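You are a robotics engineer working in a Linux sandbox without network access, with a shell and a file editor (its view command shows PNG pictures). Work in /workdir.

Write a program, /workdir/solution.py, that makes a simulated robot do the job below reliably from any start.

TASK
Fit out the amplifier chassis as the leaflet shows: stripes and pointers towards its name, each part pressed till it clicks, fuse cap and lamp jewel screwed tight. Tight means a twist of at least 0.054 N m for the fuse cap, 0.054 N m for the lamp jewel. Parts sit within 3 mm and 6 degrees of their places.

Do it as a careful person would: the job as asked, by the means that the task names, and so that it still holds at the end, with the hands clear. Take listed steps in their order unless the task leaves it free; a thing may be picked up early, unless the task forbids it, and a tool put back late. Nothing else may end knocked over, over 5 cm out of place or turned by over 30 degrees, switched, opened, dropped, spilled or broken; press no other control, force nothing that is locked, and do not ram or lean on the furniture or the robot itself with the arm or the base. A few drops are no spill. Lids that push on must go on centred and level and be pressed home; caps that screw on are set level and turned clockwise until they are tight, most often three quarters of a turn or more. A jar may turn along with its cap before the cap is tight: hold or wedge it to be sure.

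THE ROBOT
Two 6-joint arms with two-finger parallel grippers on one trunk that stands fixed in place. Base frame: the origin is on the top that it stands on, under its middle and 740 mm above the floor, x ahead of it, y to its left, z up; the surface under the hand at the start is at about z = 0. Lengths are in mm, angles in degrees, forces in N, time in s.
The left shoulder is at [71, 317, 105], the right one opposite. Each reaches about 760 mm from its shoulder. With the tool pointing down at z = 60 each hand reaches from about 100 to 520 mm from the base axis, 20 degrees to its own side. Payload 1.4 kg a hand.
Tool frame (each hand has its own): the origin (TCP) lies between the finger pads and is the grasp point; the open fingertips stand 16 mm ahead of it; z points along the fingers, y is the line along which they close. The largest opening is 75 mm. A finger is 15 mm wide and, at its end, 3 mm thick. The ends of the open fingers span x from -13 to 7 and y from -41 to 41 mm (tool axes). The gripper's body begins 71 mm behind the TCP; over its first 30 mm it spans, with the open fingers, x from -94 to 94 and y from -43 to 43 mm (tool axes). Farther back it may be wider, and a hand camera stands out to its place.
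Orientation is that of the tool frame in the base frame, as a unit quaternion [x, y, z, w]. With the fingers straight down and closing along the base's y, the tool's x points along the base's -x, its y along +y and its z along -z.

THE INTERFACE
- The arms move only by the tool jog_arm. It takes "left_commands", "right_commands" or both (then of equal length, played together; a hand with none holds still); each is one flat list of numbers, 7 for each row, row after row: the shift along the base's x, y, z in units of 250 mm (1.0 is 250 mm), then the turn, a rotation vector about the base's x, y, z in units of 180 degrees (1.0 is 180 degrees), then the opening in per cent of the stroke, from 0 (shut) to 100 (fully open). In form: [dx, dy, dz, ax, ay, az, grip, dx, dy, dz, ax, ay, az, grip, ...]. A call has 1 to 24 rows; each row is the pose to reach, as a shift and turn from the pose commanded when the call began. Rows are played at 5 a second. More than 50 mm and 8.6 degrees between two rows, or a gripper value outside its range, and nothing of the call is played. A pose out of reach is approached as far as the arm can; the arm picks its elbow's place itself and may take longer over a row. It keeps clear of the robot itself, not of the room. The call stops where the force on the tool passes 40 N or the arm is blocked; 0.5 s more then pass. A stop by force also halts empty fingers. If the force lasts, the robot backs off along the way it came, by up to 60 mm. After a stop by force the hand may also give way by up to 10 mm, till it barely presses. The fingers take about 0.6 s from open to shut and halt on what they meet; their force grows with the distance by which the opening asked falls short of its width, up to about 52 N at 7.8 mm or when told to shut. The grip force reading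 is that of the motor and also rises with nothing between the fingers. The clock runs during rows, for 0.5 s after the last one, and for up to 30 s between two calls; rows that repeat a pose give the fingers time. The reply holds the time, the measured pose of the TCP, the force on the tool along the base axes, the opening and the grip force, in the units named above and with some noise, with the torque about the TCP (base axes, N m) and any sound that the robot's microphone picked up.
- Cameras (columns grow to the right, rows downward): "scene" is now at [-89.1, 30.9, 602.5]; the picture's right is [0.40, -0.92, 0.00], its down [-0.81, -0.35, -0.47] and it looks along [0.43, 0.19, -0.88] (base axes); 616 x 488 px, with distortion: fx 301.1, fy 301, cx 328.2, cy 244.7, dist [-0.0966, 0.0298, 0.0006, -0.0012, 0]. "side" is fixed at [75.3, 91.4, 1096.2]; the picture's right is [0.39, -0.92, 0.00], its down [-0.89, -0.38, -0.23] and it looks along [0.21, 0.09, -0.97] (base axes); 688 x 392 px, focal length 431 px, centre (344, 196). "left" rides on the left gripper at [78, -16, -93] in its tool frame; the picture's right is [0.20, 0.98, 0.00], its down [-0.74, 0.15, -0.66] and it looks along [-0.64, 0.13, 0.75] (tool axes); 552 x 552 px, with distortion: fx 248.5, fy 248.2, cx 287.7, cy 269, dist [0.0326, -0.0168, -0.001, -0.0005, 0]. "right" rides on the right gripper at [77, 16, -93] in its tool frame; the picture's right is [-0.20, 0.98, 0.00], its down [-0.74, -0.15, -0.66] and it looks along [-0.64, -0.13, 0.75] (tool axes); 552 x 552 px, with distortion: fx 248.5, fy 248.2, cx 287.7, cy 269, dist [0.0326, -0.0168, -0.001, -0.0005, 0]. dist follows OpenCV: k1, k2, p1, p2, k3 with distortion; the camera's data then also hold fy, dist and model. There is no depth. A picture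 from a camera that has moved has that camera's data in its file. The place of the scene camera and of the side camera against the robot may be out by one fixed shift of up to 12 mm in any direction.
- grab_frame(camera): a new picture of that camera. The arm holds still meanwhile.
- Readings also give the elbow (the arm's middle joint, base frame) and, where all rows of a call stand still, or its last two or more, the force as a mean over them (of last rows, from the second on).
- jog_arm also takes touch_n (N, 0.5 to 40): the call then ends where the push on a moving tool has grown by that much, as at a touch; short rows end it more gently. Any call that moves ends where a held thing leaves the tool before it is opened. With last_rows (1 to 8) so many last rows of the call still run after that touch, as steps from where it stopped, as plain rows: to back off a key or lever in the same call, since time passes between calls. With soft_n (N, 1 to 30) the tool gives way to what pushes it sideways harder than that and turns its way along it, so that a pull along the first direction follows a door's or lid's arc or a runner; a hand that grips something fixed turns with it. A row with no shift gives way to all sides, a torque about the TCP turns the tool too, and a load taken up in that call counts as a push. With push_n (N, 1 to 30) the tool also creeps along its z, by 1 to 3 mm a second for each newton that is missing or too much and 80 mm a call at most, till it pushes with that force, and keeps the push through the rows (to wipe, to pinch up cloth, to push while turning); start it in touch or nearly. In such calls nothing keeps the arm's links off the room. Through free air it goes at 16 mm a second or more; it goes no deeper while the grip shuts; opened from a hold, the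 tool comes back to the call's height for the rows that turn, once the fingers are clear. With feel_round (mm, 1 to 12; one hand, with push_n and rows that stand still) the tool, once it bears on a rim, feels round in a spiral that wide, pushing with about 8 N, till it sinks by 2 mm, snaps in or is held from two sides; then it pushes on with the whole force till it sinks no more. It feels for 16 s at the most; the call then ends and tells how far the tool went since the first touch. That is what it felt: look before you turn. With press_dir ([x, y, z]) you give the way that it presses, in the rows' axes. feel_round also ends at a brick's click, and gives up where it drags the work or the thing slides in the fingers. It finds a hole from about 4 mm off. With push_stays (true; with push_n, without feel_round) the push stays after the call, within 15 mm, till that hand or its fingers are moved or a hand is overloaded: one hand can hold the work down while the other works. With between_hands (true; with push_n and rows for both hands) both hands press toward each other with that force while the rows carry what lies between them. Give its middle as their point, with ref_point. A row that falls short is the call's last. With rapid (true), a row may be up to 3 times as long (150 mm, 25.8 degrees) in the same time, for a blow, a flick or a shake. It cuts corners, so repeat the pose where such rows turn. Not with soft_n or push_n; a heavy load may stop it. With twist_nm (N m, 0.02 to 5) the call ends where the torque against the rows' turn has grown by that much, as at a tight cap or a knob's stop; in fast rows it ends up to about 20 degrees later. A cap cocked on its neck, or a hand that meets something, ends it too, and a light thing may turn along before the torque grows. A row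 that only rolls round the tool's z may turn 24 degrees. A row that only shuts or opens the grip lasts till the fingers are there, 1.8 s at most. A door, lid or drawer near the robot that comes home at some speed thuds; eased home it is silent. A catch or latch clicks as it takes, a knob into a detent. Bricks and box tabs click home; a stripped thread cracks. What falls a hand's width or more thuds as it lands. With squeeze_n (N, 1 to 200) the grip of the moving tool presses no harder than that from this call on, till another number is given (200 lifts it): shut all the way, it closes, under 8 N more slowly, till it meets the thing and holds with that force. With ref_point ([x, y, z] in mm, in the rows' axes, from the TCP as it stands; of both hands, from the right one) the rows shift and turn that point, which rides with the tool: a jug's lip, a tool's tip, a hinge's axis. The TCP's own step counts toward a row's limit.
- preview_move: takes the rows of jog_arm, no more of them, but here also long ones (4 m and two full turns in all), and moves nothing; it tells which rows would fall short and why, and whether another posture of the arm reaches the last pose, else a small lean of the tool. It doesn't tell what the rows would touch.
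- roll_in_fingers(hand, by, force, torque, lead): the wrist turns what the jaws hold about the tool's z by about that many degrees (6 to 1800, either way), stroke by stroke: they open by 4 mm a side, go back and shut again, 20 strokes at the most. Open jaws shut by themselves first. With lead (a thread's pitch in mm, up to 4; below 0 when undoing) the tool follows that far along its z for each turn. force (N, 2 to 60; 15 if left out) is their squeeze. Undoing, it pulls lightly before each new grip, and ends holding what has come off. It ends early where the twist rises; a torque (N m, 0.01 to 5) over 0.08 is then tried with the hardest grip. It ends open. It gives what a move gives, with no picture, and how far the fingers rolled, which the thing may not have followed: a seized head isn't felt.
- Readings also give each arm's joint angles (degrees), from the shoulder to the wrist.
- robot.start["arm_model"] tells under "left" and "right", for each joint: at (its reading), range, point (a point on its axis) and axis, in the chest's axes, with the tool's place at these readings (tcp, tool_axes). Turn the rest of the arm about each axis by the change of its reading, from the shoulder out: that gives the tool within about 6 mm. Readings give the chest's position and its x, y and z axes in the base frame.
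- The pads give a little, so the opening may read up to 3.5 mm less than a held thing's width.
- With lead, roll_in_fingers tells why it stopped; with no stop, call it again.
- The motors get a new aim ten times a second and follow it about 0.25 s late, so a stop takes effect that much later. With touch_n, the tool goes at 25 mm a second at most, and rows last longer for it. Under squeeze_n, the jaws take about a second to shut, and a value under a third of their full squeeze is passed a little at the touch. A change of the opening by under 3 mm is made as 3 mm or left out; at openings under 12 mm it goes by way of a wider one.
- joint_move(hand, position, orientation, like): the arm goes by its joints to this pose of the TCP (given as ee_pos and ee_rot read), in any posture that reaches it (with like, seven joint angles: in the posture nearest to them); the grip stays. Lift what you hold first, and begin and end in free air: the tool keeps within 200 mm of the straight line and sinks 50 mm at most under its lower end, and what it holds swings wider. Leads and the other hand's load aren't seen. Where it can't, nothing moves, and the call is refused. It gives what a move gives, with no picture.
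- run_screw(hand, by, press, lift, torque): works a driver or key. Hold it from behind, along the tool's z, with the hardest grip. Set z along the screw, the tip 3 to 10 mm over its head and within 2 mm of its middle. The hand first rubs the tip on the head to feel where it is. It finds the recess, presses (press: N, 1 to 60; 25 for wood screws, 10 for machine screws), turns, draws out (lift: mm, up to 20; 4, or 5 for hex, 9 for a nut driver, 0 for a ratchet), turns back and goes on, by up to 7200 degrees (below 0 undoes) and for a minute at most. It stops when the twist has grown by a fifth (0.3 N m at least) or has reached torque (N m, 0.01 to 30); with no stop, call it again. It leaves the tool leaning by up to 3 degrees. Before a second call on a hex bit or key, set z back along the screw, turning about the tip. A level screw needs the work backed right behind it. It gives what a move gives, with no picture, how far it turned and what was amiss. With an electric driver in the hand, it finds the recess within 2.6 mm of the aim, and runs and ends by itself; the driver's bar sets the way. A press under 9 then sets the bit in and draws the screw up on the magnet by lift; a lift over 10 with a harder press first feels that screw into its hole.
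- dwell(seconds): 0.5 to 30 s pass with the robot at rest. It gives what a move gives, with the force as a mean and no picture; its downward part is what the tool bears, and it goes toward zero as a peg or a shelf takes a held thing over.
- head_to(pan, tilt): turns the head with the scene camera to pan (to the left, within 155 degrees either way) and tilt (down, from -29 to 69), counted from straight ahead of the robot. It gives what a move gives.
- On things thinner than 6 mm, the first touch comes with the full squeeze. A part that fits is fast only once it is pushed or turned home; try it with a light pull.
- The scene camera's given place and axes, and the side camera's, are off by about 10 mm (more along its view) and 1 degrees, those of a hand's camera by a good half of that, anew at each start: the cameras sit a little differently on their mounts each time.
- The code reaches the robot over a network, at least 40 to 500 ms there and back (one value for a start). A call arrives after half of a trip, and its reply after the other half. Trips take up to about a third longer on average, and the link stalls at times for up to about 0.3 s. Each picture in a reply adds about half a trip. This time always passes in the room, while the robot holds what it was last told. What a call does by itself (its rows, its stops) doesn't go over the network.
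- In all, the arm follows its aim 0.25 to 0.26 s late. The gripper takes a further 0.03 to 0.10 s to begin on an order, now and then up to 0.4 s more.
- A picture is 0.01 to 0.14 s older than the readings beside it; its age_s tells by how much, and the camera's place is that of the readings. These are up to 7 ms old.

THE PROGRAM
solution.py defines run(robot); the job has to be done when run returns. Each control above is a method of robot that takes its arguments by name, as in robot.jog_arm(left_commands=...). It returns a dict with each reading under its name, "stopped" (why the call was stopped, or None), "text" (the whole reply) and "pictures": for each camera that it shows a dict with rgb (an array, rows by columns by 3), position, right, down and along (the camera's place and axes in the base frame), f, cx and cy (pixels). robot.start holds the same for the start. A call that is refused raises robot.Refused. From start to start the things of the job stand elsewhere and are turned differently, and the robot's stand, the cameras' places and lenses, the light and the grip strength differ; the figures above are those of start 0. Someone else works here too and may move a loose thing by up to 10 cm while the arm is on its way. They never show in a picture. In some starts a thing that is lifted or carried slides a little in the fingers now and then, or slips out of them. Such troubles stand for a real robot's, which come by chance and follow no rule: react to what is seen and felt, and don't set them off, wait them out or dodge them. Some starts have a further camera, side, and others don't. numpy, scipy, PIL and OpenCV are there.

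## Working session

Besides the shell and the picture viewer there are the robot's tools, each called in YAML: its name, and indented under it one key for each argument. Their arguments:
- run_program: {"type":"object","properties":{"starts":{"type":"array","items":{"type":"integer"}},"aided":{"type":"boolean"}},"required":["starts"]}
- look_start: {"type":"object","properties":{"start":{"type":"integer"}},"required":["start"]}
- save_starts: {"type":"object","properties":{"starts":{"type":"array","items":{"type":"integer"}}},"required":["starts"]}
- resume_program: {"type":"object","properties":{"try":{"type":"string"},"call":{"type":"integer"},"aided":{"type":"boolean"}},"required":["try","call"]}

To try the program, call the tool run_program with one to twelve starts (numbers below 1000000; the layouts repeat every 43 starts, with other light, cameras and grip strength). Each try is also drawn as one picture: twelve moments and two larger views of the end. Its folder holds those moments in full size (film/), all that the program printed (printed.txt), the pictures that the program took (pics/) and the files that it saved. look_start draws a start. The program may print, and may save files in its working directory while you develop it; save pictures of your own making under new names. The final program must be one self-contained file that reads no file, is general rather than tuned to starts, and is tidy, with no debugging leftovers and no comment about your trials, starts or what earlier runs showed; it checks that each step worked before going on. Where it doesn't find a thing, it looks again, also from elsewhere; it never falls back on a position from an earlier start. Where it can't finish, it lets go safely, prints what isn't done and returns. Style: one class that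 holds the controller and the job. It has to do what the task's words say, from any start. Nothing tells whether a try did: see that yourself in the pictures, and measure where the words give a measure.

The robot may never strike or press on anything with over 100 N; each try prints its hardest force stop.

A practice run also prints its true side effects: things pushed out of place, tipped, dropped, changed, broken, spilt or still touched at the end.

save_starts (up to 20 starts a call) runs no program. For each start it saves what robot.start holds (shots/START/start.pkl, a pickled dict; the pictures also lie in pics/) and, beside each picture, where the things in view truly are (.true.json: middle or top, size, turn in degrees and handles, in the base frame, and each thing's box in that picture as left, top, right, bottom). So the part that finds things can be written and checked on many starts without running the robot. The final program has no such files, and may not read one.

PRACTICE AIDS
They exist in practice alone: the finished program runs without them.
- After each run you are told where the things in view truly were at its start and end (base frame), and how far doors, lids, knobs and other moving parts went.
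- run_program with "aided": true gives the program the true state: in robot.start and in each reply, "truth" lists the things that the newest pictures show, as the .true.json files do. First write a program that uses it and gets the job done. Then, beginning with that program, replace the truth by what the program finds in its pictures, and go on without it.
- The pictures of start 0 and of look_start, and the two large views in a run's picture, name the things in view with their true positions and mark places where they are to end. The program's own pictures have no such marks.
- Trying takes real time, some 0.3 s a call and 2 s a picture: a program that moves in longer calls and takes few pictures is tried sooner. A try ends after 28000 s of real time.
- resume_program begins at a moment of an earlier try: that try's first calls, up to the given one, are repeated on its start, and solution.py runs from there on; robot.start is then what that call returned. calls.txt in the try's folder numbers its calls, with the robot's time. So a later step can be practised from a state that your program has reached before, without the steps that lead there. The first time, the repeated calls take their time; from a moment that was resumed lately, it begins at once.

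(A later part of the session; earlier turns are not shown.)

```bash
cd /workdir && cat src/j_job.py src/z_run.py src/g_find.py
```

```text
    # ------------------------------------------------------------ the job

    def lay_out(self):
        """Lists the parts, their holders and their seats, the seats in the leaflet's order."""
        shapes = {name: make_shape(((0, 0), (radius, 0), (radius, height), (0, height)), (height,))
                  for name, (radius, height) in FIXTURES.items()}

        def fixture(name, x, y, z):
            return name and SimpleNamespace(name=name, kind=shapes[name], local=shift(x, y, z), sunk=0)

        for kind in self.kinds.values():
            for x, y, z in kind.seats:
                self.seats.append(make_spot("chassis", shift(x, y, z), kind.stem, fixture(kind.socket, x, y, 0), kind))
            for tray, x, y, z in kind.slots:
                holder = fixture(kind.holder, x, y, TRAY_FLOOR)
                slot = make_spot(tray, shift(x, y, z), TRAY_FLOOR + holder.kind.height + 1 - z if holder else 0, holder)
                self.holders += [slot] if holder else []
                self.parts.append(SimpleNamespace(kind=kind, slot=slot, pose=None, turn_known=False))

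    def spot_chassis(self):
        """The chassis' rough pose from the scene camera; the head looks round if it doesn't show at once."""
        score, chassis = self.find_chassis(self.grab("scene"))
        for pan, tilt in product((20, 45, -10, 70, -40), (60, 50)):
            if score < 0.37:
                self.take_reply(self.robot.head_to(pan=pan, tilt=tilt))
                score, chassis = max((score, chassis), self.find_chassis(self.grab("scene")), key=lambda found: found[0])
        return chassis

    def survey(self):
        """Finds the chassis, calibrates both arms on it and finds the parts that are in their places on the trays."""
        self.forget()
        chassis = self.spot_chassis()
        self.set_landmark("chassis", chassis)
        for hand, side in HANDS.items():
            self.set_landmark(hand, chassis @ shift(0, -side * TRAY_OFFSET, -CHASSIS_TOP))
        self.lay_out()
        self.unseen = [carry(chassis, box_points(*box, top, top, 1.3)) for *box, top in UNSEEN]
        for hand in HANDS:
            self.hand_view(hand)
            self.rise(hand, 45)
        views = []
        for hand, point, distance in SURVEY:
            for _ in range(3):
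                try:
                    views.append(self.look_at(hand, carry(self.chassis, [point])[0], distance, views[-3:]))
                    break
                except Setback as setback:
                    print(setback)
        self.anchor_again(views)
        if any(sum(view.marks for view in views if view.hand == hand) < 8 for hand in HANDS):
            raise Setback("the hands' cameras do not find the chassis")
        self.unseen = []
        near = lambda part: [view for view in views if view.hand == part.slot.landmark][-5:]
        for part in self.parts:
            part.pose = self.where(part.slot)
            self.note_support(part)
        for part in self.parts:
            if not self.measure(part, near(part), 0.36):
                self.lose(part)
        self.surveyed = True
        for part in self.parts:
            if part.pose is None:
                self.locate(part, near(part))

    def steps(self):
        """The seats by the leaflet's steps; within a step their order is free."""
        return [[seat for seat in self.seats if seat.kind.name in names] for names in LEAFLET]

    def loose_parts(self):
        return [part for part in self.parts if not (part.pose is not None and part.spot and part.spot.done)]

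    def advance(self, seats):
        """Makes one move towards filling one of these seats."""
        self.recover()
        for part in self.loose_parts():
            if part.pose is None:
                self.locate(part)
        for part in self.loose_parts():
            if any(part.kind is seat.kind for seat in seats) and is_upright(part.pose):
                if part.spot and part.spot.final and part.kind.screwed:
                    return self.screw(part)
                if part.kind.stripe and not part.inspected:
                    part.inspected = True
                    self.inspect(part)
        move = self.choose_move(seats)
        if move is None:
            raise Setback(f"no hand can bring a {seats[0].kind.name} to its place")
        self.pick(move)
        self.put(move.hand, move.spot, move.yaw, move.retreat)
        self.check(move.part, move.hand)

    def check(self, part, hand):
        """Looks whether a part that was just let go has stayed, unless a click has told so."""
        if not (part.spot and part.spot.done and part.kind.push):
            self.take_reply(self.robot.dwell(seconds=0.5))
            if not self.measure(part, [self.steady_view(hand)]) and not (part.spot and part.spot.done):
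                self.lose(part)
                raise Setback(f"a {part.kind.name} did not stay where it was put")

    def recover(self):
        """After a setback: draws the hands clear, and puts down what they still hold."""
        for hand in HANDS:
            part = self.held[hand]
            if part is not None and not self.holds(hand):
                self.held[hand], part.pose = None, self.tool(hand) @ part.in_hand
                self.lose(part)
            self.back_out(hand)
            if self.held[hand] is not None:
                self.set_aside(hand)

    def persist(self, action, finished, tries):
        """Repeats an action till it has done its work; setbacks make the plans vary."""
        for _ in range(tries):
            if finished():
                break
            try:
                action()
                self.doubt /= 2
            except Setback as setback:
                print(setback)
                self.doubt = min(self.doubt + 1.5, 8)
        return finished()

    def withdraw(self):
        self.recover()
        for hand in HANDS:
            self.travel(hand, PARKED)

    def fit_out(self):
        for step in self.steps():
            open_seats = lambda: [seat for seat in step if not seat.done]
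            if not self.persist(lambda: self.advance(open_seats()), lambda: not open_seats(), MOST_MOVES * len(step)):
                break
        self.persist(self.withdraw, lambda: all(map(self.is_parked, HANDS)) and not any(self.held.values()), 6)

    def work(self):
        if self.persist(self.survey, lambda: self.surveyed, 3):
            self.fit_out()
        missing = [seat.kind.name for seat in self.seats if not seat.done]
        print("not fitted: " + ", ".join(missing) if missing else "the chassis is fitted out")


def run(robot):
    AmplifierFitter(robot).work()

    # ------------------------------------------------------------ measuring a part

    def hidden(self, view, points, part):
        """Which of these points lie outside a view, or behind the hand, the chassis or another part."""
        eye = view.pose[:3, 3]
        pixels = project(view, points)
        hidden = ((pixels < 3) | (pixels > np.array(view.grey.shape[::-1]) - 4)).any(1)
        hidden |= self.behind_chassis(view, points)
        distances = np.linalg.norm(points - eye, axis=1, keepdims=True)
        steps = np.arange(70, 165, 2.5)
        rays = eye + ((points - eye) / distances)[:, None] * steps[:, None]
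        hidden |= (inside_gripper(view.opening, carry(inverse(view.tool), rays)) & (steps < distances - 3)).any(1)
        rays = np.linspace(points, eye, 50)[1:]
        for other in self.parts:
            if other is not part and other.pose is not None:
                local = carry(inverse(other.pose), rays)
                if np.hypot(local[::2, ::8, 0], local[::2, ::8, 1]).min(initial=99) < 35:
                    hidden |= inside_body(other.kind.profile, local, 1.0).any(0)
        return hidden

    def part_outline(self, view, part, pose, shape, striped=False):
        """Points and tangents of the edges that a part at this pose shows in a view, in the part's frame."""
        eye = carry(inverse(pose), view.pose[None, :3, 3])[0]
        points, tangents = body_outline(shape, eye)
        if striped:
            points, tangents = (np.vstack(pair) for pair in zip((points, tangents), stripe_outline(part.kind)))
        shown = ~behind_body(shape, points, eye) & ~self.hidden(view, carry(pose, points), part)
        if shape is part.kind:
            shown &= points[:, 2] >= part.sunk - 1
        return points[shown], tangents[shown]

    def shape_of(self, part):
        """The shape that a part shows where it stands: with the holder or socket, if it sticks in one."""
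        if part.spot and part.kind.holder:
            fixture = part.spot.fixture
            return with_fixture(part.kind, fixture, self.fixture_pose(part.spot)[2, 3] + fixture.kind.height - part.foot)
        return part.kind

    def fit_part(self, part, pose, views, spread, frame=None, shape=None, striped=False, reaches=(10, 4, 2)):
        """Lays a part's outline on the edges of the views, moving it within a spread about a frame.

        Returns its pose and the share of its outline that lies on an edge."""
        frame = pose if frame is None else frame
        within = inverse(frame) @ pose

        def outlines(step):
            moved = frame @ to_pose(step)
            for view in views:
                points, tangents = self.part_outline(view, part, moved @ within, shape or part.kind, striped)
                yield view, moved, carry(within, points), tangents @ within[:3, :3].T, np.zeros(len(points))

        step, _, support = fit_outline(outlines, np.array(spread, float), reaches)
        return frame @ to_pose(step) @ within, support

    # ------------------------------------------------------------ finding a part

    def ground(self, points):
        """Height of the table, of a tray's floor or of the chassis' top under these points."""
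        heights = np.zeros(points.shape[:-1])
        for name, half, top in (("left", TRAY_HALF, TRAY_FLOOR), ("right", TRAY_HALF, TRAY_FLOOR),
                                ("chassis", FURNITURE[0][1:4:2], CHASSIS_TOP)):
            heights[(np.abs(carry(inverse(self.place(name)), points)[..., :2]) < half).all(-1)] = top
        return heights

    def prepare(self, views, part):
        """Prepares views for a part: their tints, and the pixels that nothing else accounts for."""
        shapes = [carry(other.pose, other.kind.hull) for other in self.parts if other is not part and other.pose is not None]
        shapes += [carry(self.chassis, box_points(*box, 0, top, 30)) for *box, top in FURNITURE[1:3]]
        shapes += [turned_points([(62, 0), (62, 150)], 30) + [*base[:2], 0] for base in self.base.values()]
        box, lid = (carry(self.chassis, box_points(*FURNITURE[0][:4], low, 0, 30)) for low in (-CHASSIS_TOP, 0))
        for view in views:
            if not hasattr(view, "tints"):
                view.tints = tints(view.rgb / view.grey_level)
            view.open = np.ones_like(view.free)
            for shape, value in ((box, 0), (lid, 1), *((shape, 0) for shape in shapes)):
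                ahead = shape[(shape - view.pose[:3, 3]) @ view.pose[:3, 2] > 10]
                if len(ahead):
                    cv2.fillConvexPoly(view.open, cv2.convexHull(np.round(project(view, ahead)).astype(np.int32)), value)
            view.open *= view.free

    def paint_scores(self, kind, poses, views):
        """How well the views show a kind's colours on it, and not beside it, at each of these poses (up to 1)."""
        feet, axes = poses[:, None, :3, 3].astype(np.float32), poses[:, None, :3, 2].astype(np.float32)
        front, aside, height, tint, share = kind.dabs.T
        total, seen = 0.0, 0.0
        for view in views:
            across = unit(np.cross(axes, view.pose[:3, 3].astype(np.float32) - feet))
            points = feet + front[:, None] * np.cross(across, axes) + aside[:, None] * across + height[:, None] * axes
            column, row = np.moveaxis(np.rint(project(view, points)).astype(np.int32), -1, 0)
            row, column = row.clip(0, len(view.open) - 1), column.clip(0, view.open.shape[1] - 1)
            total += view.tints[tint.astype(int), row, column] * view.open[row, column]
            seen += view.open[row, column]
        return (total + 0.12) / (seen + 0.3) @ share

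    def candidates(self, part, views, centre, reach):
        """The few poses round a place, upright or lying, at which the views show a part's colours best."""
        kind = part.kind
        spots = level_grid([*centre[:2], 0], reach, reach, 4).reshape(-1, 3)
        poses = [shift(*spots[:, :2].T, self.ground(spots))]
        spots = level_grid([*centre[:2], 0], reach, reach, 4 + kind.radius / 3).reshape(-1, 3)
        lying = turn("z", np.arange(0, 360, 15)) @ turn("y", 90) @ shift(0, 0, -kind.height / 2)
        poses.append((shift(*spots[:, :2].T, self.ground(spots) + kind.radius)[:, None] @ lying).reshape(-1, 4, 4))
        for group, spread in zip(poses, ((4, 4, 1, 1, 1, 0), (5, 5, 5, 10, 10, 0))):
            scores = np.concatenate([self.paint_scores(kind, chunk, views) for chunk in np.array_split(group, 8)])
            middles = carry(group, [(0, 0, kind.height / 2)])[:, 0]
            for _ in range(3):
                best = scores.argmax()
                if scores[best] < 0.25:
                    break
                frame, down = group[best] @ shift(0, 0, kind.height / 2), shift(0, 0, -kind.height / 2)
                step = search(lambda steps: self.paint_scores(kind, frame @ to_pose(steps) @ down, views)
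                              - 0.004 * ((steps / np.add(spread, 1e-9)) ** 2).sum(1), np.array(spread), 4, 600)
                yield frame @ to_pose(step) @ down
                alike = group[:, :3, 2] @ group[best, :3, 2] > 0
                scores[alike & (np.linalg.norm(middles - middles[best], axis=1) < kind.height / 2 + 5)] = -1

    def judge(self, part, pose, views):
        """A part's pose fitted to the views, how well they show its colours there, and how much of its outline."""
        if is_upright(pose):
            pose, _ = self.fit_part(part, pose, views, (2.5, 2.5, 0.2, 0.1, 0.1, 0), level(part.kind, pose), self.shape_of(part))
        else:
            pose, _ = self.fit_part(part, pose, views, (2, 2, 2, 0, 2, 3), level(part.kind, pose))
        return pose, *self.evidence(part, pose, views)

    def judge_lying(self, part, pose, views):
        """Like judge, for a rough pose of a part that lies flat or leans on something."""
        kind, found = part.kind, []
        flat = level(kind, pose)
        flat[2, 3] = self.ground(flat[None, :3, 3])[0]
        for start, leaning in ((flat @ kind.lying, 0.04), (pose, 1))[:len(views)]:
            for size, reaches in ((1, (20, 10)), (0.5, (8, 4, 2))):
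                spread = size * np.array((7, 7, 5 * leaning, 0, 8 * leaning, 11))
                start, _ = self.fit_part(part, start, views, spread, level(kind, start), reaches=reaches)
            paint, support = self.evidence(part, start, views)
            found.append((support + 0.3 * paint - 0.03 * leaning, start, paint, support))
        return max(found, key=lambda fit: fit[0])[1:]

    def evidence(self, part, pose, views):
        """How well the views show a part's colours at a pose, and how much of its outline."""
        counts = [len(self.part_outline(view, part, pose, part.kind)[0]) for view in views]
        supports = [self.fit_part(part, pose, [view], (1.5, 1.5, 1.5, 0.3, 0.3, 0.3), level(part.kind, pose), reaches=(5, 2))[1]
                    for view in views]
        return self.paint_scores(part.kind, pose[None], views)[0], np.dot(counts, supports) / (sum(counts) + 10)

    def stripe_scores(self, part, view, yaws):
        """For each turn of a part: how well a view shows its stripe there, and how much of it the view could show."""
        kind = part.kind
        line = spread_along([(-radius, 0, height) for radius, height in kind.stripe], 2.5)[1:-1]
        lines = carry(turn("z", yaws), np.vstack([line + [0, k * (kind.stripe_width / 2 + 2), 0] for k in (0, -1, 1)]))
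        middles = lines[:, :len(line)].reshape(-1, 3)
        eye = carry(inverse(part.pose), view.pose[None, :3, 3])[0]
        facing = ((unit(middles * [1, 1, 0]) * unit(eye - middles)).sum(1) > 0.1) | (middles[:, 2] > kind.height)
        shown = (facing & ~self.hidden(view, carry(part.pose, middles), part)).reshape(len(yaws), -1)
        values = sample(np.float32(view.tints[TINTS.index(kind.stripe_tint)]), project(view, carry(part.pose, lines)))
        on, left, right = np.split(values, 3, 1)
        return ((on - np.maximum(left, right)).clip(0) * shown).mean(1), shown.mean(1)

    def find_stripe(self, part, views):
        """Turns a part's pose to where the views show its stripe, or else to where they could not have shown it.

        The turn counts as known once a view has faced the stripe from near by."""
        kind, yaws = part.kind, np.arange(-180, 180, 3)
        totals, shown = np.swapaxes([self.stripe_scores(part, view, yaws) for view in views], 0, 1)
        scores = np.convolve(np.tile(totals.sum(0) / (shown.sum(0) + 0.2), 3), [0.25, 0.5, 0.25], "same")[len(yaws):-len(yaws)]
        best = scores.argmax()
        if scores[best] < 0.22:
            part.turn_known &= shown[:, yaws == 0].max() < 0.7 or not self.faces(part, part.pose, views)
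            if not part.turn_known:
                seen = np.convolve(np.tile(shown.sum(0), 3), np.ones(15) / 15, "same")[len(yaws):-len(yaws)]
                part.pose = part.pose @ turn("z", yaws[(seen + np.abs(yaws) / 900).argmin()])
            return
        pose = part.pose @ turn("z", yaws[best])
        facing = self.faces(part, pose, [view for view, total in zip(views, totals) if total[best] > 0.15])
        if facing:
            fits = [self.fit_part(part, pose, [view], (0.3, 0.3, 0, 0, 0, 4), None, self.shape_of(part), True, (3, 2))[0] for view in facing]
            yaw = np.median([heading((inverse(pose) @ fit)[:3, 0]) for fit in fits]) + yaws[best]
            part.pose = part.pose @ turn("z", yaw / 3 if part.turn_known and abs(yaw) < 4 else yaw)
            part.turn_known = True
        elif not part.turn_known or abs(yaws[best]) > 30:
            part.pose, part.turn_known = pose, False

    def faces(self, part, pose, views):
        """Those of the views that would look from near by at the stripe of a part with this pose."""
        eyes = [carry(inverse(pose), view.pose[None, :3, 3])[0] for view in views]
        on_top = part.kind.stripe[-1][0] == 0
        return [view for view, eye in zip(views, eyes) if np.linalg.norm(eye) < 280 and (on_top or abs(heading(-eye)) < 45)]

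    def inspect(self, part):
        """Looks at a standing part from the side where its stripe is thought to be, till its turn is known."""
        views = []
        while len(views) < 4 and not part.turn_known:
            stripe = carry(part.pose, [(0, 0, part.kind.stripe[0][1] + 10)])[0]
            views.append(self.look(stripe, 165, views, [part], unit(-part.pose[:3, 0] + [0, 0, 1.2])))
            if not self.measure(part, views):
                self.lose(part)
                raise Setback(f"a {part.kind.name} is not where it was")

    def resting(self, part):
        """The pose that a part has by what it stands on or in; a lying part's is taken as it is."""
        if not is_upright(part.pose):
            return part.pose
        return shift(*(self.where(part.spot) if part.spot else part.pose)[:2, 3], part.foot) @ turn("z", heading(part.pose[:3, 0]))

    def measure(self, part, views, least=0.3):
        """Measures a resting part anew. False if the views don't show it where it was."""
        self.prepare(views, part)
        start = self.resting(part)
        pose, paint, support = self.judge(part, start, views)
        if support + 0.3 * np.clip(paint, 0, 0.5) < least:
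            return False
        part.pose = start @ to_pose(to_step(inverse(start) @ pose) * (0.5 if part.spot else 1))
        if part.kind.stripe and is_upright(pose):
            self.find_stripe(part, views)
        return True

    def best_match(self, part, views, expected, reach, rejected=()):
        """The pose round an expected one at which the views show a part best, or None."""
        self.prepare(views, part)
        rivals = [middle(other) for other in self.loose_parts() + self.alike(part) if other is not part and other.pose is not None]
        centre, best = level(part.kind, expected)[:3, 3], (-np.inf, None)
        for part.pose in (expected, *self.candidates(part, views, centre, reach)):
            self.note_support(part)
            if all(np.linalg.norm(middle(part) - point) > part.kind.radius + 3 for point in (*rivals, *rejected)):
                part.pose, paint, support = (self.judge if is_upright(part.pose) else self.judge_lying)(part, self.resting(part), views)
                sureness = min(paint + 1.6 * support, 5 * paint, 4.5 * support)
                rank = sureness - np.linalg.norm(middle(part) - centre) / 500
                if sureness > 0.85 and rank > best[0]:
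                    best = (rank, part.pose)
        part.pose = None
        return best[1]

    def alike(self, part):
        return [other for other in self.parts if other.kind is part.kind]

    def look(self, point, distance, earlier=(), without=(), side=None):
        """A view of a point, by the nearer hand if it can."""
        nearer = min(HANDS, key=lambda hand: np.linalg.norm(self.base[hand] - point))
        for hand in (nearer, self.other(nearer)):
            try:
                self.set_opening(hand, OPEN)
                return self.look_at(hand, point, distance, earlier, without, side)
            except Setback as setback:
                last = setback
        raise last

    def lose(self, part):
        part.last, part.pose, part.turn_known = part.pose, None, False

    def locate(self, part, views=()):
        """Looks for a missing part, first round the place where it was last, then further and further away."""
        views, rejected, last = list(views), [], level(part.kind, part.last)[:3, 3]
        rounds = [(0, 0)] * 2 + [radius * turn("z", angle)[:2, 0] for radius in (110, 220) for angle in range(90, 450, 60)]
        for offset in rounds:
            spot = last + [*offset, 0]
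            spot[2] = self.ground(spot[None])[0] + 20
            self.unseen = [turned_points([(200, part.kind.height + 15), (0, part.kind.height + 15)], 1.3) + last * [1, 1, 0]]
            try:
                match = self.best_match(part, views, part.last, 280, rejected) if views else None
                if match is not None:
                    if self.confirm(part, match):
                        part.trusted = np.linalg.norm(middle(part) - last) < 8
                        return
                    rejected.append(level(part.kind, match)[:3, 3])
                for _ in range(1 if views else 2):
                    views = [*views[-4:], self.look(spot, 210, views[-2:])]
            except Setback:
                continue
            finally:
                self.unseen = []
        raise Setback(f"a {part.kind.name} is not to be found")

    def confirm(self, part, pose):
        """Takes two close views of where a part seems to be, and measures it if it is there."""
        part.pose, views = pose, []
        try:
            for _ in range(2):
                views.append(self.look(middle(part), 165, views, [part]))
        finally:
            part.pose = None
        part.pose = self.best_match(part, views, pose, 30)
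        if part.pose is not None:
            self.note_support(part)
            if is_upright(part.pose) and not self.measure(part, views):
                part.pose = None
        return part.pose is not None

    def note_support(self, part):
        """Notes from a part's pose whether it stands in a holder or a socket, and how high."""
        part.sunk, part.foot, part.spot = 0, self.ground(part.pose[None, :3, 3])[0], None
        part.inspected = part.trusted = False
        for spot in self.seats + self.holders:
            gap = self.where(spot)[:3, 3] - part.pose[:3, 3]
            if suits(spot, part) and is_upright(part.pose) and np.linalg.norm(gap[:2]) < 5:
                rest = part.kind.rest if spot.final else 0
                part.sunk, part.foot, part.spot = spot.sunk - rest, self.where(spot)[2, 3] + rest, spot
```

run_program:
  starts: [1,5,8,10,11,16]
  aided: true

```text
start 1: the program ran to its end; ended at 1907 s after 863 calls; force stops 0; side effects: none; picture: runs/033_start1/film.png
truly, at the start (base frame, mm): filter capacitor middle [340.0, 640.0, 44.0], turned -87.0 degrees; filter capacitor middle [340.0, 480.0, 44.0], turned -80.0 degrees; rectifier valve middle [397.0, 674.0, 23.0], turned -112.0 degrees; power valve middle [417.0, 560.0, 51.0], turned -97.0 degrees; power valve middle [417.0, 480.0, 51.0], turned -95.0 degrees; preamp valve middle [263.0, 640.0, 38.0], turned -81.0 degrees; preamp valve middle [263.0, 560.0, 38.0], turned -102.0 degrees; preamp valve middle [263.0, 480.0, 38.0], turned -82.0 degrees; valve shield middle [417.0, 20.0, 37.0], turned -83.0 degrees; valve shield middle [417.0, -60.0, 37.0], turned -91.0 degrees; valve shield middle [417.0, -140.0, 37.0], turned -95.0 degrees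; control knob middle [340.0, 20.0, 15.0], turned -95.0 degrees; control knob middle [340.0, -60.0, 15.0], turned -96.0 degrees; control knob middle [340.0, -140.0, 15.0], turned -91.0 degrees; fuse cap middle [263.0, -60.0, 18.0], turned -90.0 degrees; lamp jewel middle [263.0, -140.0, 15.0], turned -90.0 degrees
truly, at the end (base frame, mm): filter capacitor middle [412.0, 281.0, 87.0], turned -85.0 degrees; filter capacitor middle [412.0, 219.0, 87.0], turned -90.0 degrees; rectifier valve middle [340.0, 358.0, 99.0], turned -90.0 degrees; power valve middle [340.0, 290.0, 94.0], turned -91.0 degrees; power valve middle [340.0, 222.0, 94.0], turned -89.0 degrees; preamp valve middle [270.0, 372.0, 81.0], turned -90.0 degrees; preamp valve middle [270.0, 320.0, 81.0], turned -92.0 degrees; preamp valve middle [270.0, 268.0, 81.0], turned -90.0 degrees; valve shield middle [270.0, 372.0, 80.0], turned -41.0 degrees; valve shield middle [270.0, 320.0, 80.0], turned -100.0 degrees; valve shield middle [270.0, 268.0, 80.0], turned 36.0 degrees; control knob middle [270.0, 218.0, 60.0], turned -88.0 degrees; control knob middle [270.0, 172.0, 60.0], turned -91.0 degrees; control knob middle [270.0, 126.0, 60.0], turned -90.0 degrees; fuse cap middle [336.0, 167.0, 75.0], turned -70.0 degrees; lamp jewel middle [324.0, 122.0, 61.0], turned -50.0 degrees
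the left hand is caught on something
the chassis is fitted out
done 17

start 5: the program ran to its end; ended at 2029 s after 898 calls; force stops 0; side effects: none; picture: runs/033_start5/film.png
truly, at the start (base frame, mm): filter capacitor middle [328.0, 623.0, 21.0], turned -89.0 degrees; filter capacitor middle [340.0, 430.0, 44.0], turned -80.0 degrees; rectifier valve middle [420.0, 623.0, 24.0], turned -66.0 degrees; power valve middle [417.0, 510.0, 51.0], turned -97.0 degrees; power valve middle [417.0, 430.0, 51.0], turned -95.0 degrees; preamp valve middle [263.0, 590.0, 38.0], turned -81.0 degrees; preamp valve middle [263.0, 510.0, 38.0], turned -102.0 degrees; preamp valve middle [263.0, 430.0, 38.0], turned -82.0 degrees; valve shield middle [417.0, -30.0, 37.0], turned -83.0 degrees; valve shield middle [417.0, -110.0, 37.0], turned -91.0 degrees; valve shield middle [417.0, -190.0, 37.0], turned -95.0 degrees; control knob middle [340.0, -30.0, 15.0], turned -95.0 degrees; control knob middle [340.0, -110.0, 15.0], turned -96.0 degrees; control knob middle [340.0, -190.0, 15.0], turned -91.0 degrees; fuse cap middle [263.0, -110.0, 18.0], turned -90.0 degrees; lamp jewel middle [263.0, -190.0, 15.0], turned -90.0 degrees
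truly, at the end (base frame, mm): filter capacitor middle [413.0, 231.0, 87.0], turned -89.0 degrees; filter capacitor middle [412.0, 169.0, 87.0], turned -90.0 degrees; rectifier valve middle [340.0, 308.0, 99.0], turned -90.0 degrees; power valve middle [340.0, 240.0, 94.0], turned -90.0 degrees; power valve middle [340.0, 172.0, 94.0], turned -89.0 degrees; preamp valve middle [270.0, 270.0, 81.0], turned -90.0 degrees; preamp valve middle [270.0, 218.0, 81.0], turned -91.0 degrees; valve shield middle [270.0, 322.0, 80.0], turned 3.0 degrees; valve shield middle [270.0, 270.0, 80.0], turned -30.0 degrees; valve shield middle [270.0, 218.0, 80.0], turned -45.0 degrees; control knob middle [270.0, 168.0, 60.0], turned -89.0 degrees; control knob middle [270.0, 122.0, 60.0], turned -93.0 degrees; control knob middle [270.0, 76.0, 60.0], turned -90.0 degrees; fuse cap middle [336.0, 117.0, 75.0], turned 91.0 degrees; lamp jewel middle [324.0, 72.0, 61.0], turned -40.0 degrees; valve tray middle [341.0, 510.0, 10.0], turned -90.0 degrees
the chassis is fitted out
done 17

start 8: the program ran to its end; ended at 2310 s after 918 calls; force stops 0; side effects: none; picture: runs/033_start8/film.png
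truly, at the start (base frame, mm): filter capacitor middle [327.0, 623.0, 21.0], turned -89.0 degrees; filter capacitor middle [340.0, 430.0, 44.0], turned -80.0 degrees; rectifier valve middle [417.0, 590.0, 56.0], turned -83.0 degrees; power valve middle [424.0, 555.0, 21.0], turned 89.0 degrees; power valve middle [417.0, 430.0, 51.0], turned -95.0 degrees; preamp valve middle [263.0, 590.0, 38.0], turned -81.0 degrees; preamp valve middle [263.0, 510.0, 38.0], turned -102.0 degrees; preamp valve middle [263.0, 430.0, 38.0], turned -82.0 degrees; valve shield middle [417.0, -30.0, 37.0], turned -83.0 degrees; valve shield middle [417.0, -110.0, 37.0], turned -91.0 degrees; valve shield middle [417.0, -190.0, 37.0], turned -95.0 degrees; control knob middle [340.0, -30.0, 15.0], turned -95.0 degrees; control knob middle [340.0, -110.0, 15.0], turned -96.0 degrees; control knob middle [340.0, -190.0, 15.0], turned -91.0 degrees; fuse cap middle [263.0, -110.0, 18.0], turned -90.0 degrees; lamp jewel middle [263.0, -190.0, 15.0], turned -90.0 degrees
truly, at the end (base frame, mm): filter capacitor middle [412.0, 231.0, 87.0], turned -90.0 degrees; filter capacitor middle [412.0, 169.0, 87.0], turned -90.0 degrees; rectifier valve middle [340.0, 308.0, 99.0], turned -89.0 degrees; power valve middle [340.0, 240.0, 94.0], turned -89.0 degrees; power valve middle [340.0, 172.0, 94.0], turned -88.0 degrees; preamp valve middle [270.0, 218.0, 81.0], turned -94.0 degrees; preamp valve middle [270.0, 322.0, 81.0], turned -90.0 degrees; preamp valve middle [270.0, 270.0, 81.0], turned -89.0 degrees; valve shield middle [270.0, 322.0, 80.0], turned -11.0 degrees; valve shield middle [270.0, 270.0, 80.0], turned 20.0 degrees; valve shield middle [270.0, 218.0, 80.0], turned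 -15.0 degrees; control knob middle [270.0, 168.0, 60.0], turned -86.0 degrees; control knob middle [270.0, 122.0, 60.0], turned -92.0 degrees; control knob middle [270.0, 76.0, 60.0], turned -90.0 degrees; fuse cap middle [336.0, 117.0, 75.0], turned -47.0 degrees; lamp jewel middle [324.0, 72.0, 61.0], turned -158.0 degrees
the chassis is fitted out
done 17

start 10: the program ran to its end; ended at 2776 s after 1209 calls; force stops 0; side effects: none; picture: runs/033_start10/film.png
truly, at the start (base frame, mm): filter capacitor middle [340.0, 690.0, 44.0], turned -87.0 degrees; filter capacitor middle [340.0, 530.0, 44.0], turned -80.0 degrees; rectifier valve middle [400.0, 728.0, 25.0], turned -87.0 degrees; power valve middle [421.0, 669.0, 33.0], turned 132.0 degrees; power valve middle [417.0, 530.0, 51.0], turned -95.0 degrees; preamp valve middle [263.0, 690.0, 38.0], turned -81.0 degrees; preamp valve middle [263.0, 610.0, 38.0], turned -102.0 degrees; preamp valve middle [263.0, 530.0, 38.0], turned -82.0 degrees; valve shield middle [417.0, 70.0, 37.0], turned -83.0 degrees; valve shield middle [417.0, -10.0, 37.0], turned -91.0 degrees; valve shield middle [417.0, -90.0, 37.0], turned -95.0 degrees; control knob middle [340.0, 70.0, 15.0], turned -95.0 degrees; control knob middle [340.0, -10.0, 15.0], turned -96.0 degrees; control knob middle [340.0, -90.0, 15.0], turned -91.0 degrees; fuse cap middle [263.0, -10.0, 18.0], turned -90.0 degrees; lamp jewel middle [263.0, -90.0, 15.0], turned -90.0 degrees
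truly, at the end (base frame, mm): filter capacitor middle [411.0, 331.0, 87.0], turned -90.0 degrees; filter capacitor middle [412.0, 269.0, 87.0], turned -89.0 degrees; rectifier valve middle [340.0, 408.0, 99.0], turned -92.0 degrees; power valve middle [340.0, 340.0, 94.0], turned -90.0 degrees; power valve middle [340.0, 272.0, 94.0], turned -91.0 degrees; preamp valve middle [270.0, 422.0, 81.0], turned -89.0 degrees; preamp valve middle [270.0, 318.0, 81.0], turned -90.0 degrees; preamp valve middle [270.0, 370.0, 81.0], turned -90.0 degrees; valve shield middle [270.0, 422.0, 80.0], turned -3.0 degrees; valve shield middle [270.0, 370.0, 80.0], turned -36.0 degrees; valve shield middle [270.0, 318.0, 80.0], turned -114.0 degrees; control knob middle [270.0, 268.0, 60.0], turned -92.0 degrees; control knob middle [270.0, 222.0, 60.0], turned -90.0 degrees; control knob middle [270.0, 176.0, 60.0], turned -90.0 degrees; fuse cap middle [336.0, 217.0, 75.0], turned -62.0 degrees; lamp jewel middle [324.0, 172.0, 61.0], turned -49.0 degrees
a power valve is not where it was
the left arm was stopped: stopped in row 6 (left hand): the held thing left the tool; the commanded pose is now the measured one
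a power valve stands otherwise than it seemed
a preamp valve does not go into its place
the stripe of a control knob does not show
the chassis is fitted out
done 17

start 11: the program ran to its end; ended at 1040 s after 379 calls; force stops 0; side effects: va can1 on the floor; picture: runs/033_start11/film.png
truly, at the start (base frame, mm): filter capacitor middle [338.0, 678.0, 21.0], turned 90.0 degrees; filter capacitor middle [340.0, 480.0, 44.0], turned -80.0 degrees; rectifier valve middle [448.0, 573.0, 24.0], turned -159.0 degrees; power valve middle [416.0, 559.0, 51.0], turned -96.0 degrees; power valve middle [417.0, 480.0, 51.0], turned -95.0 degrees; preamp valve middle [263.0, 640.0, 38.0], turned -81.0 degrees; preamp valve middle [263.0, 560.0, 38.0], turned -102.0 degrees; preamp valve middle [263.0, 480.0, 38.0], turned -82.0 degrees; valve shield middle [417.0, 20.0, 37.0], turned -83.0 degrees; valve shield middle [417.0, -60.0, 37.0], turned -91.0 degrees; valve shield middle [417.0, -140.0, 37.0], turned -95.0 degrees; control knob middle [340.0, 20.0, 15.0], turned -95.0 degrees; control knob middle [340.0, -60.0, 15.0], turned -96.0 degrees; control knob middle [340.0, -140.0, 15.0], turned -91.0 degrees; fuse cap middle [263.0, -60.0, 18.0], turned -90.0 degrees; lamp jewel middle [263.0, -140.0, 15.0], turned -90.0 degrees
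truly, at the end (base frame, mm): filter capacitor middle [380.0, 1114.0, -723.0], turned 108.0 degrees; filter capacitor middle [412.0, 219.0, 87.0], turned -90.0 degrees; rectifier valve middle [429.0, 563.0, 24.0], turned -157.0 degrees; power valve middle [399.0, 547.0, 51.0], turned -92.0 degrees; power valve middle [404.0, 468.0, 51.0], turned -91.0 degrees; preamp valve middle [240.0, 618.0, 38.0], turned -78.0 degrees; preamp valve middle [245.0, 539.0, 38.0], turned -98.0 degrees; preamp valve middle [250.0, 459.0, 38.0], turned -79.0 degrees; valve shield middle [417.0, 20.0, 37.0], turned -83.0 degrees; valve shield middle [417.0, -60.0, 37.0], turned -91.0 degrees; valve shield middle [417.0, -140.0, 37.0], turned -95.0 degrees; control knob middle [340.0, 20.0, 15.0], turned -95.0 degrees; control knob middle [340.0, -60.0, 15.0], turned -96.0 degrees; control knob middle [340.0, -140.0, 15.0], turned -91.0 degrees; fuse cap middle [263.0, -60.0, 18.0], turned -90.0 degrees; lamp jewel middle [263.0, -140.0, 15.0], turned -90.0 degrees
the left hand is caught on something
the left hand is caught on something
the left hand is caught on something
the left hand is caught on something
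the left hand is caught on something
the left hand is caught on something
the left hand is caught on something
a filter capacitor sits too badly in the fingers
a filter capacitor did not stay where it was put
a filter capacitor is not to be found
done 1

start 16: the program ran to its end; ended at 2370 s after 906 calls; force stops 0; side effects: none; picture: runs/033_start16/film.png
truly, at the start (base frame, mm): filter capacitor middle [290.0, 590.0, 44.0], turned -87.0 degrees; filter capacitor middle [290.0, 430.0, 44.0], turned -80.0 degrees; rectifier valve middle [386.0, 620.0, 24.0], turned 118.0 degrees; power valve middle [292.0, 686.0, 16.0], turned 95.0 degrees; power valve middle [367.0, 430.0, 51.0], turned -95.0 degrees; preamp valve middle [213.0, 590.0, 38.0], turned -81.0 degrees; preamp valve middle [213.0, 510.0, 38.0], turned -102.0 degrees; preamp valve middle [213.0, 430.0, 38.0], turned -82.0 degrees; valve shield middle [367.0, -30.0, 37.0], turned -83.0 degrees; valve shield middle [367.0, -110.0, 37.0], turned -91.0 degrees; valve shield middle [367.0, -190.0, 37.0], turned -95.0 degrees; control knob middle [290.0, -30.0, 15.0], turned -95.0 degrees; control knob middle [290.0, -110.0, 15.0], turned -96.0 degrees; control knob middle [290.0, -190.0, 15.0], turned -91.0 degrees; fuse cap middle [213.0, -110.0, 18.0], turned -90.0 degrees; lamp jewel middle [213.0, -190.0, 15.0], turned -90.0 degrees
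truly, at the end (base frame, mm): filter capacitor middle [363.0, 231.0, 87.0], turned -90.0 degrees; filter capacitor middle [362.0, 169.0, 87.0], turned -90.0 degrees; rectifier valve middle [290.0, 308.0, 99.0], turned -92.0 degrees; power valve middle [290.0, 240.0, 94.0], turned -89.0 degrees; power valve middle [291.0, 172.0, 94.0], turned -89.0 degrees; preamp valve middle [220.0, 218.0, 81.0], turned -91.0 degrees; preamp valve middle [220.0, 270.0, 81.0], turned -87.0 degrees; preamp valve middle [220.0, 322.0, 81.0], turned -90.0 degrees; valve shield middle [220.0, 322.0, 80.0], turned -7.0 degrees; valve shield middle [220.0, 270.0, 80.0], turned -100.0 degrees; valve shield middle [220.0, 218.0, 82.0], turned -55.0 degrees; control knob middle [220.0, 168.0, 60.0], turned -89.0 degrees; control knob middle [220.0, 122.0, 60.0], turned -92.0 degrees; control knob middle [220.0, 76.0, 60.0], turned -90.0 degrees; fuse cap middle [286.0, 117.0, 75.0], turned -50.0 degrees; lamp jewel middle [274.0, 72.0, 61.0], turned -130.0 degrees
the left arm was stopped: stopped in row 4 (left hand): the held thing left the tool; the commanded pose is now the measured one
the chassis is fitted out
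done 17
```

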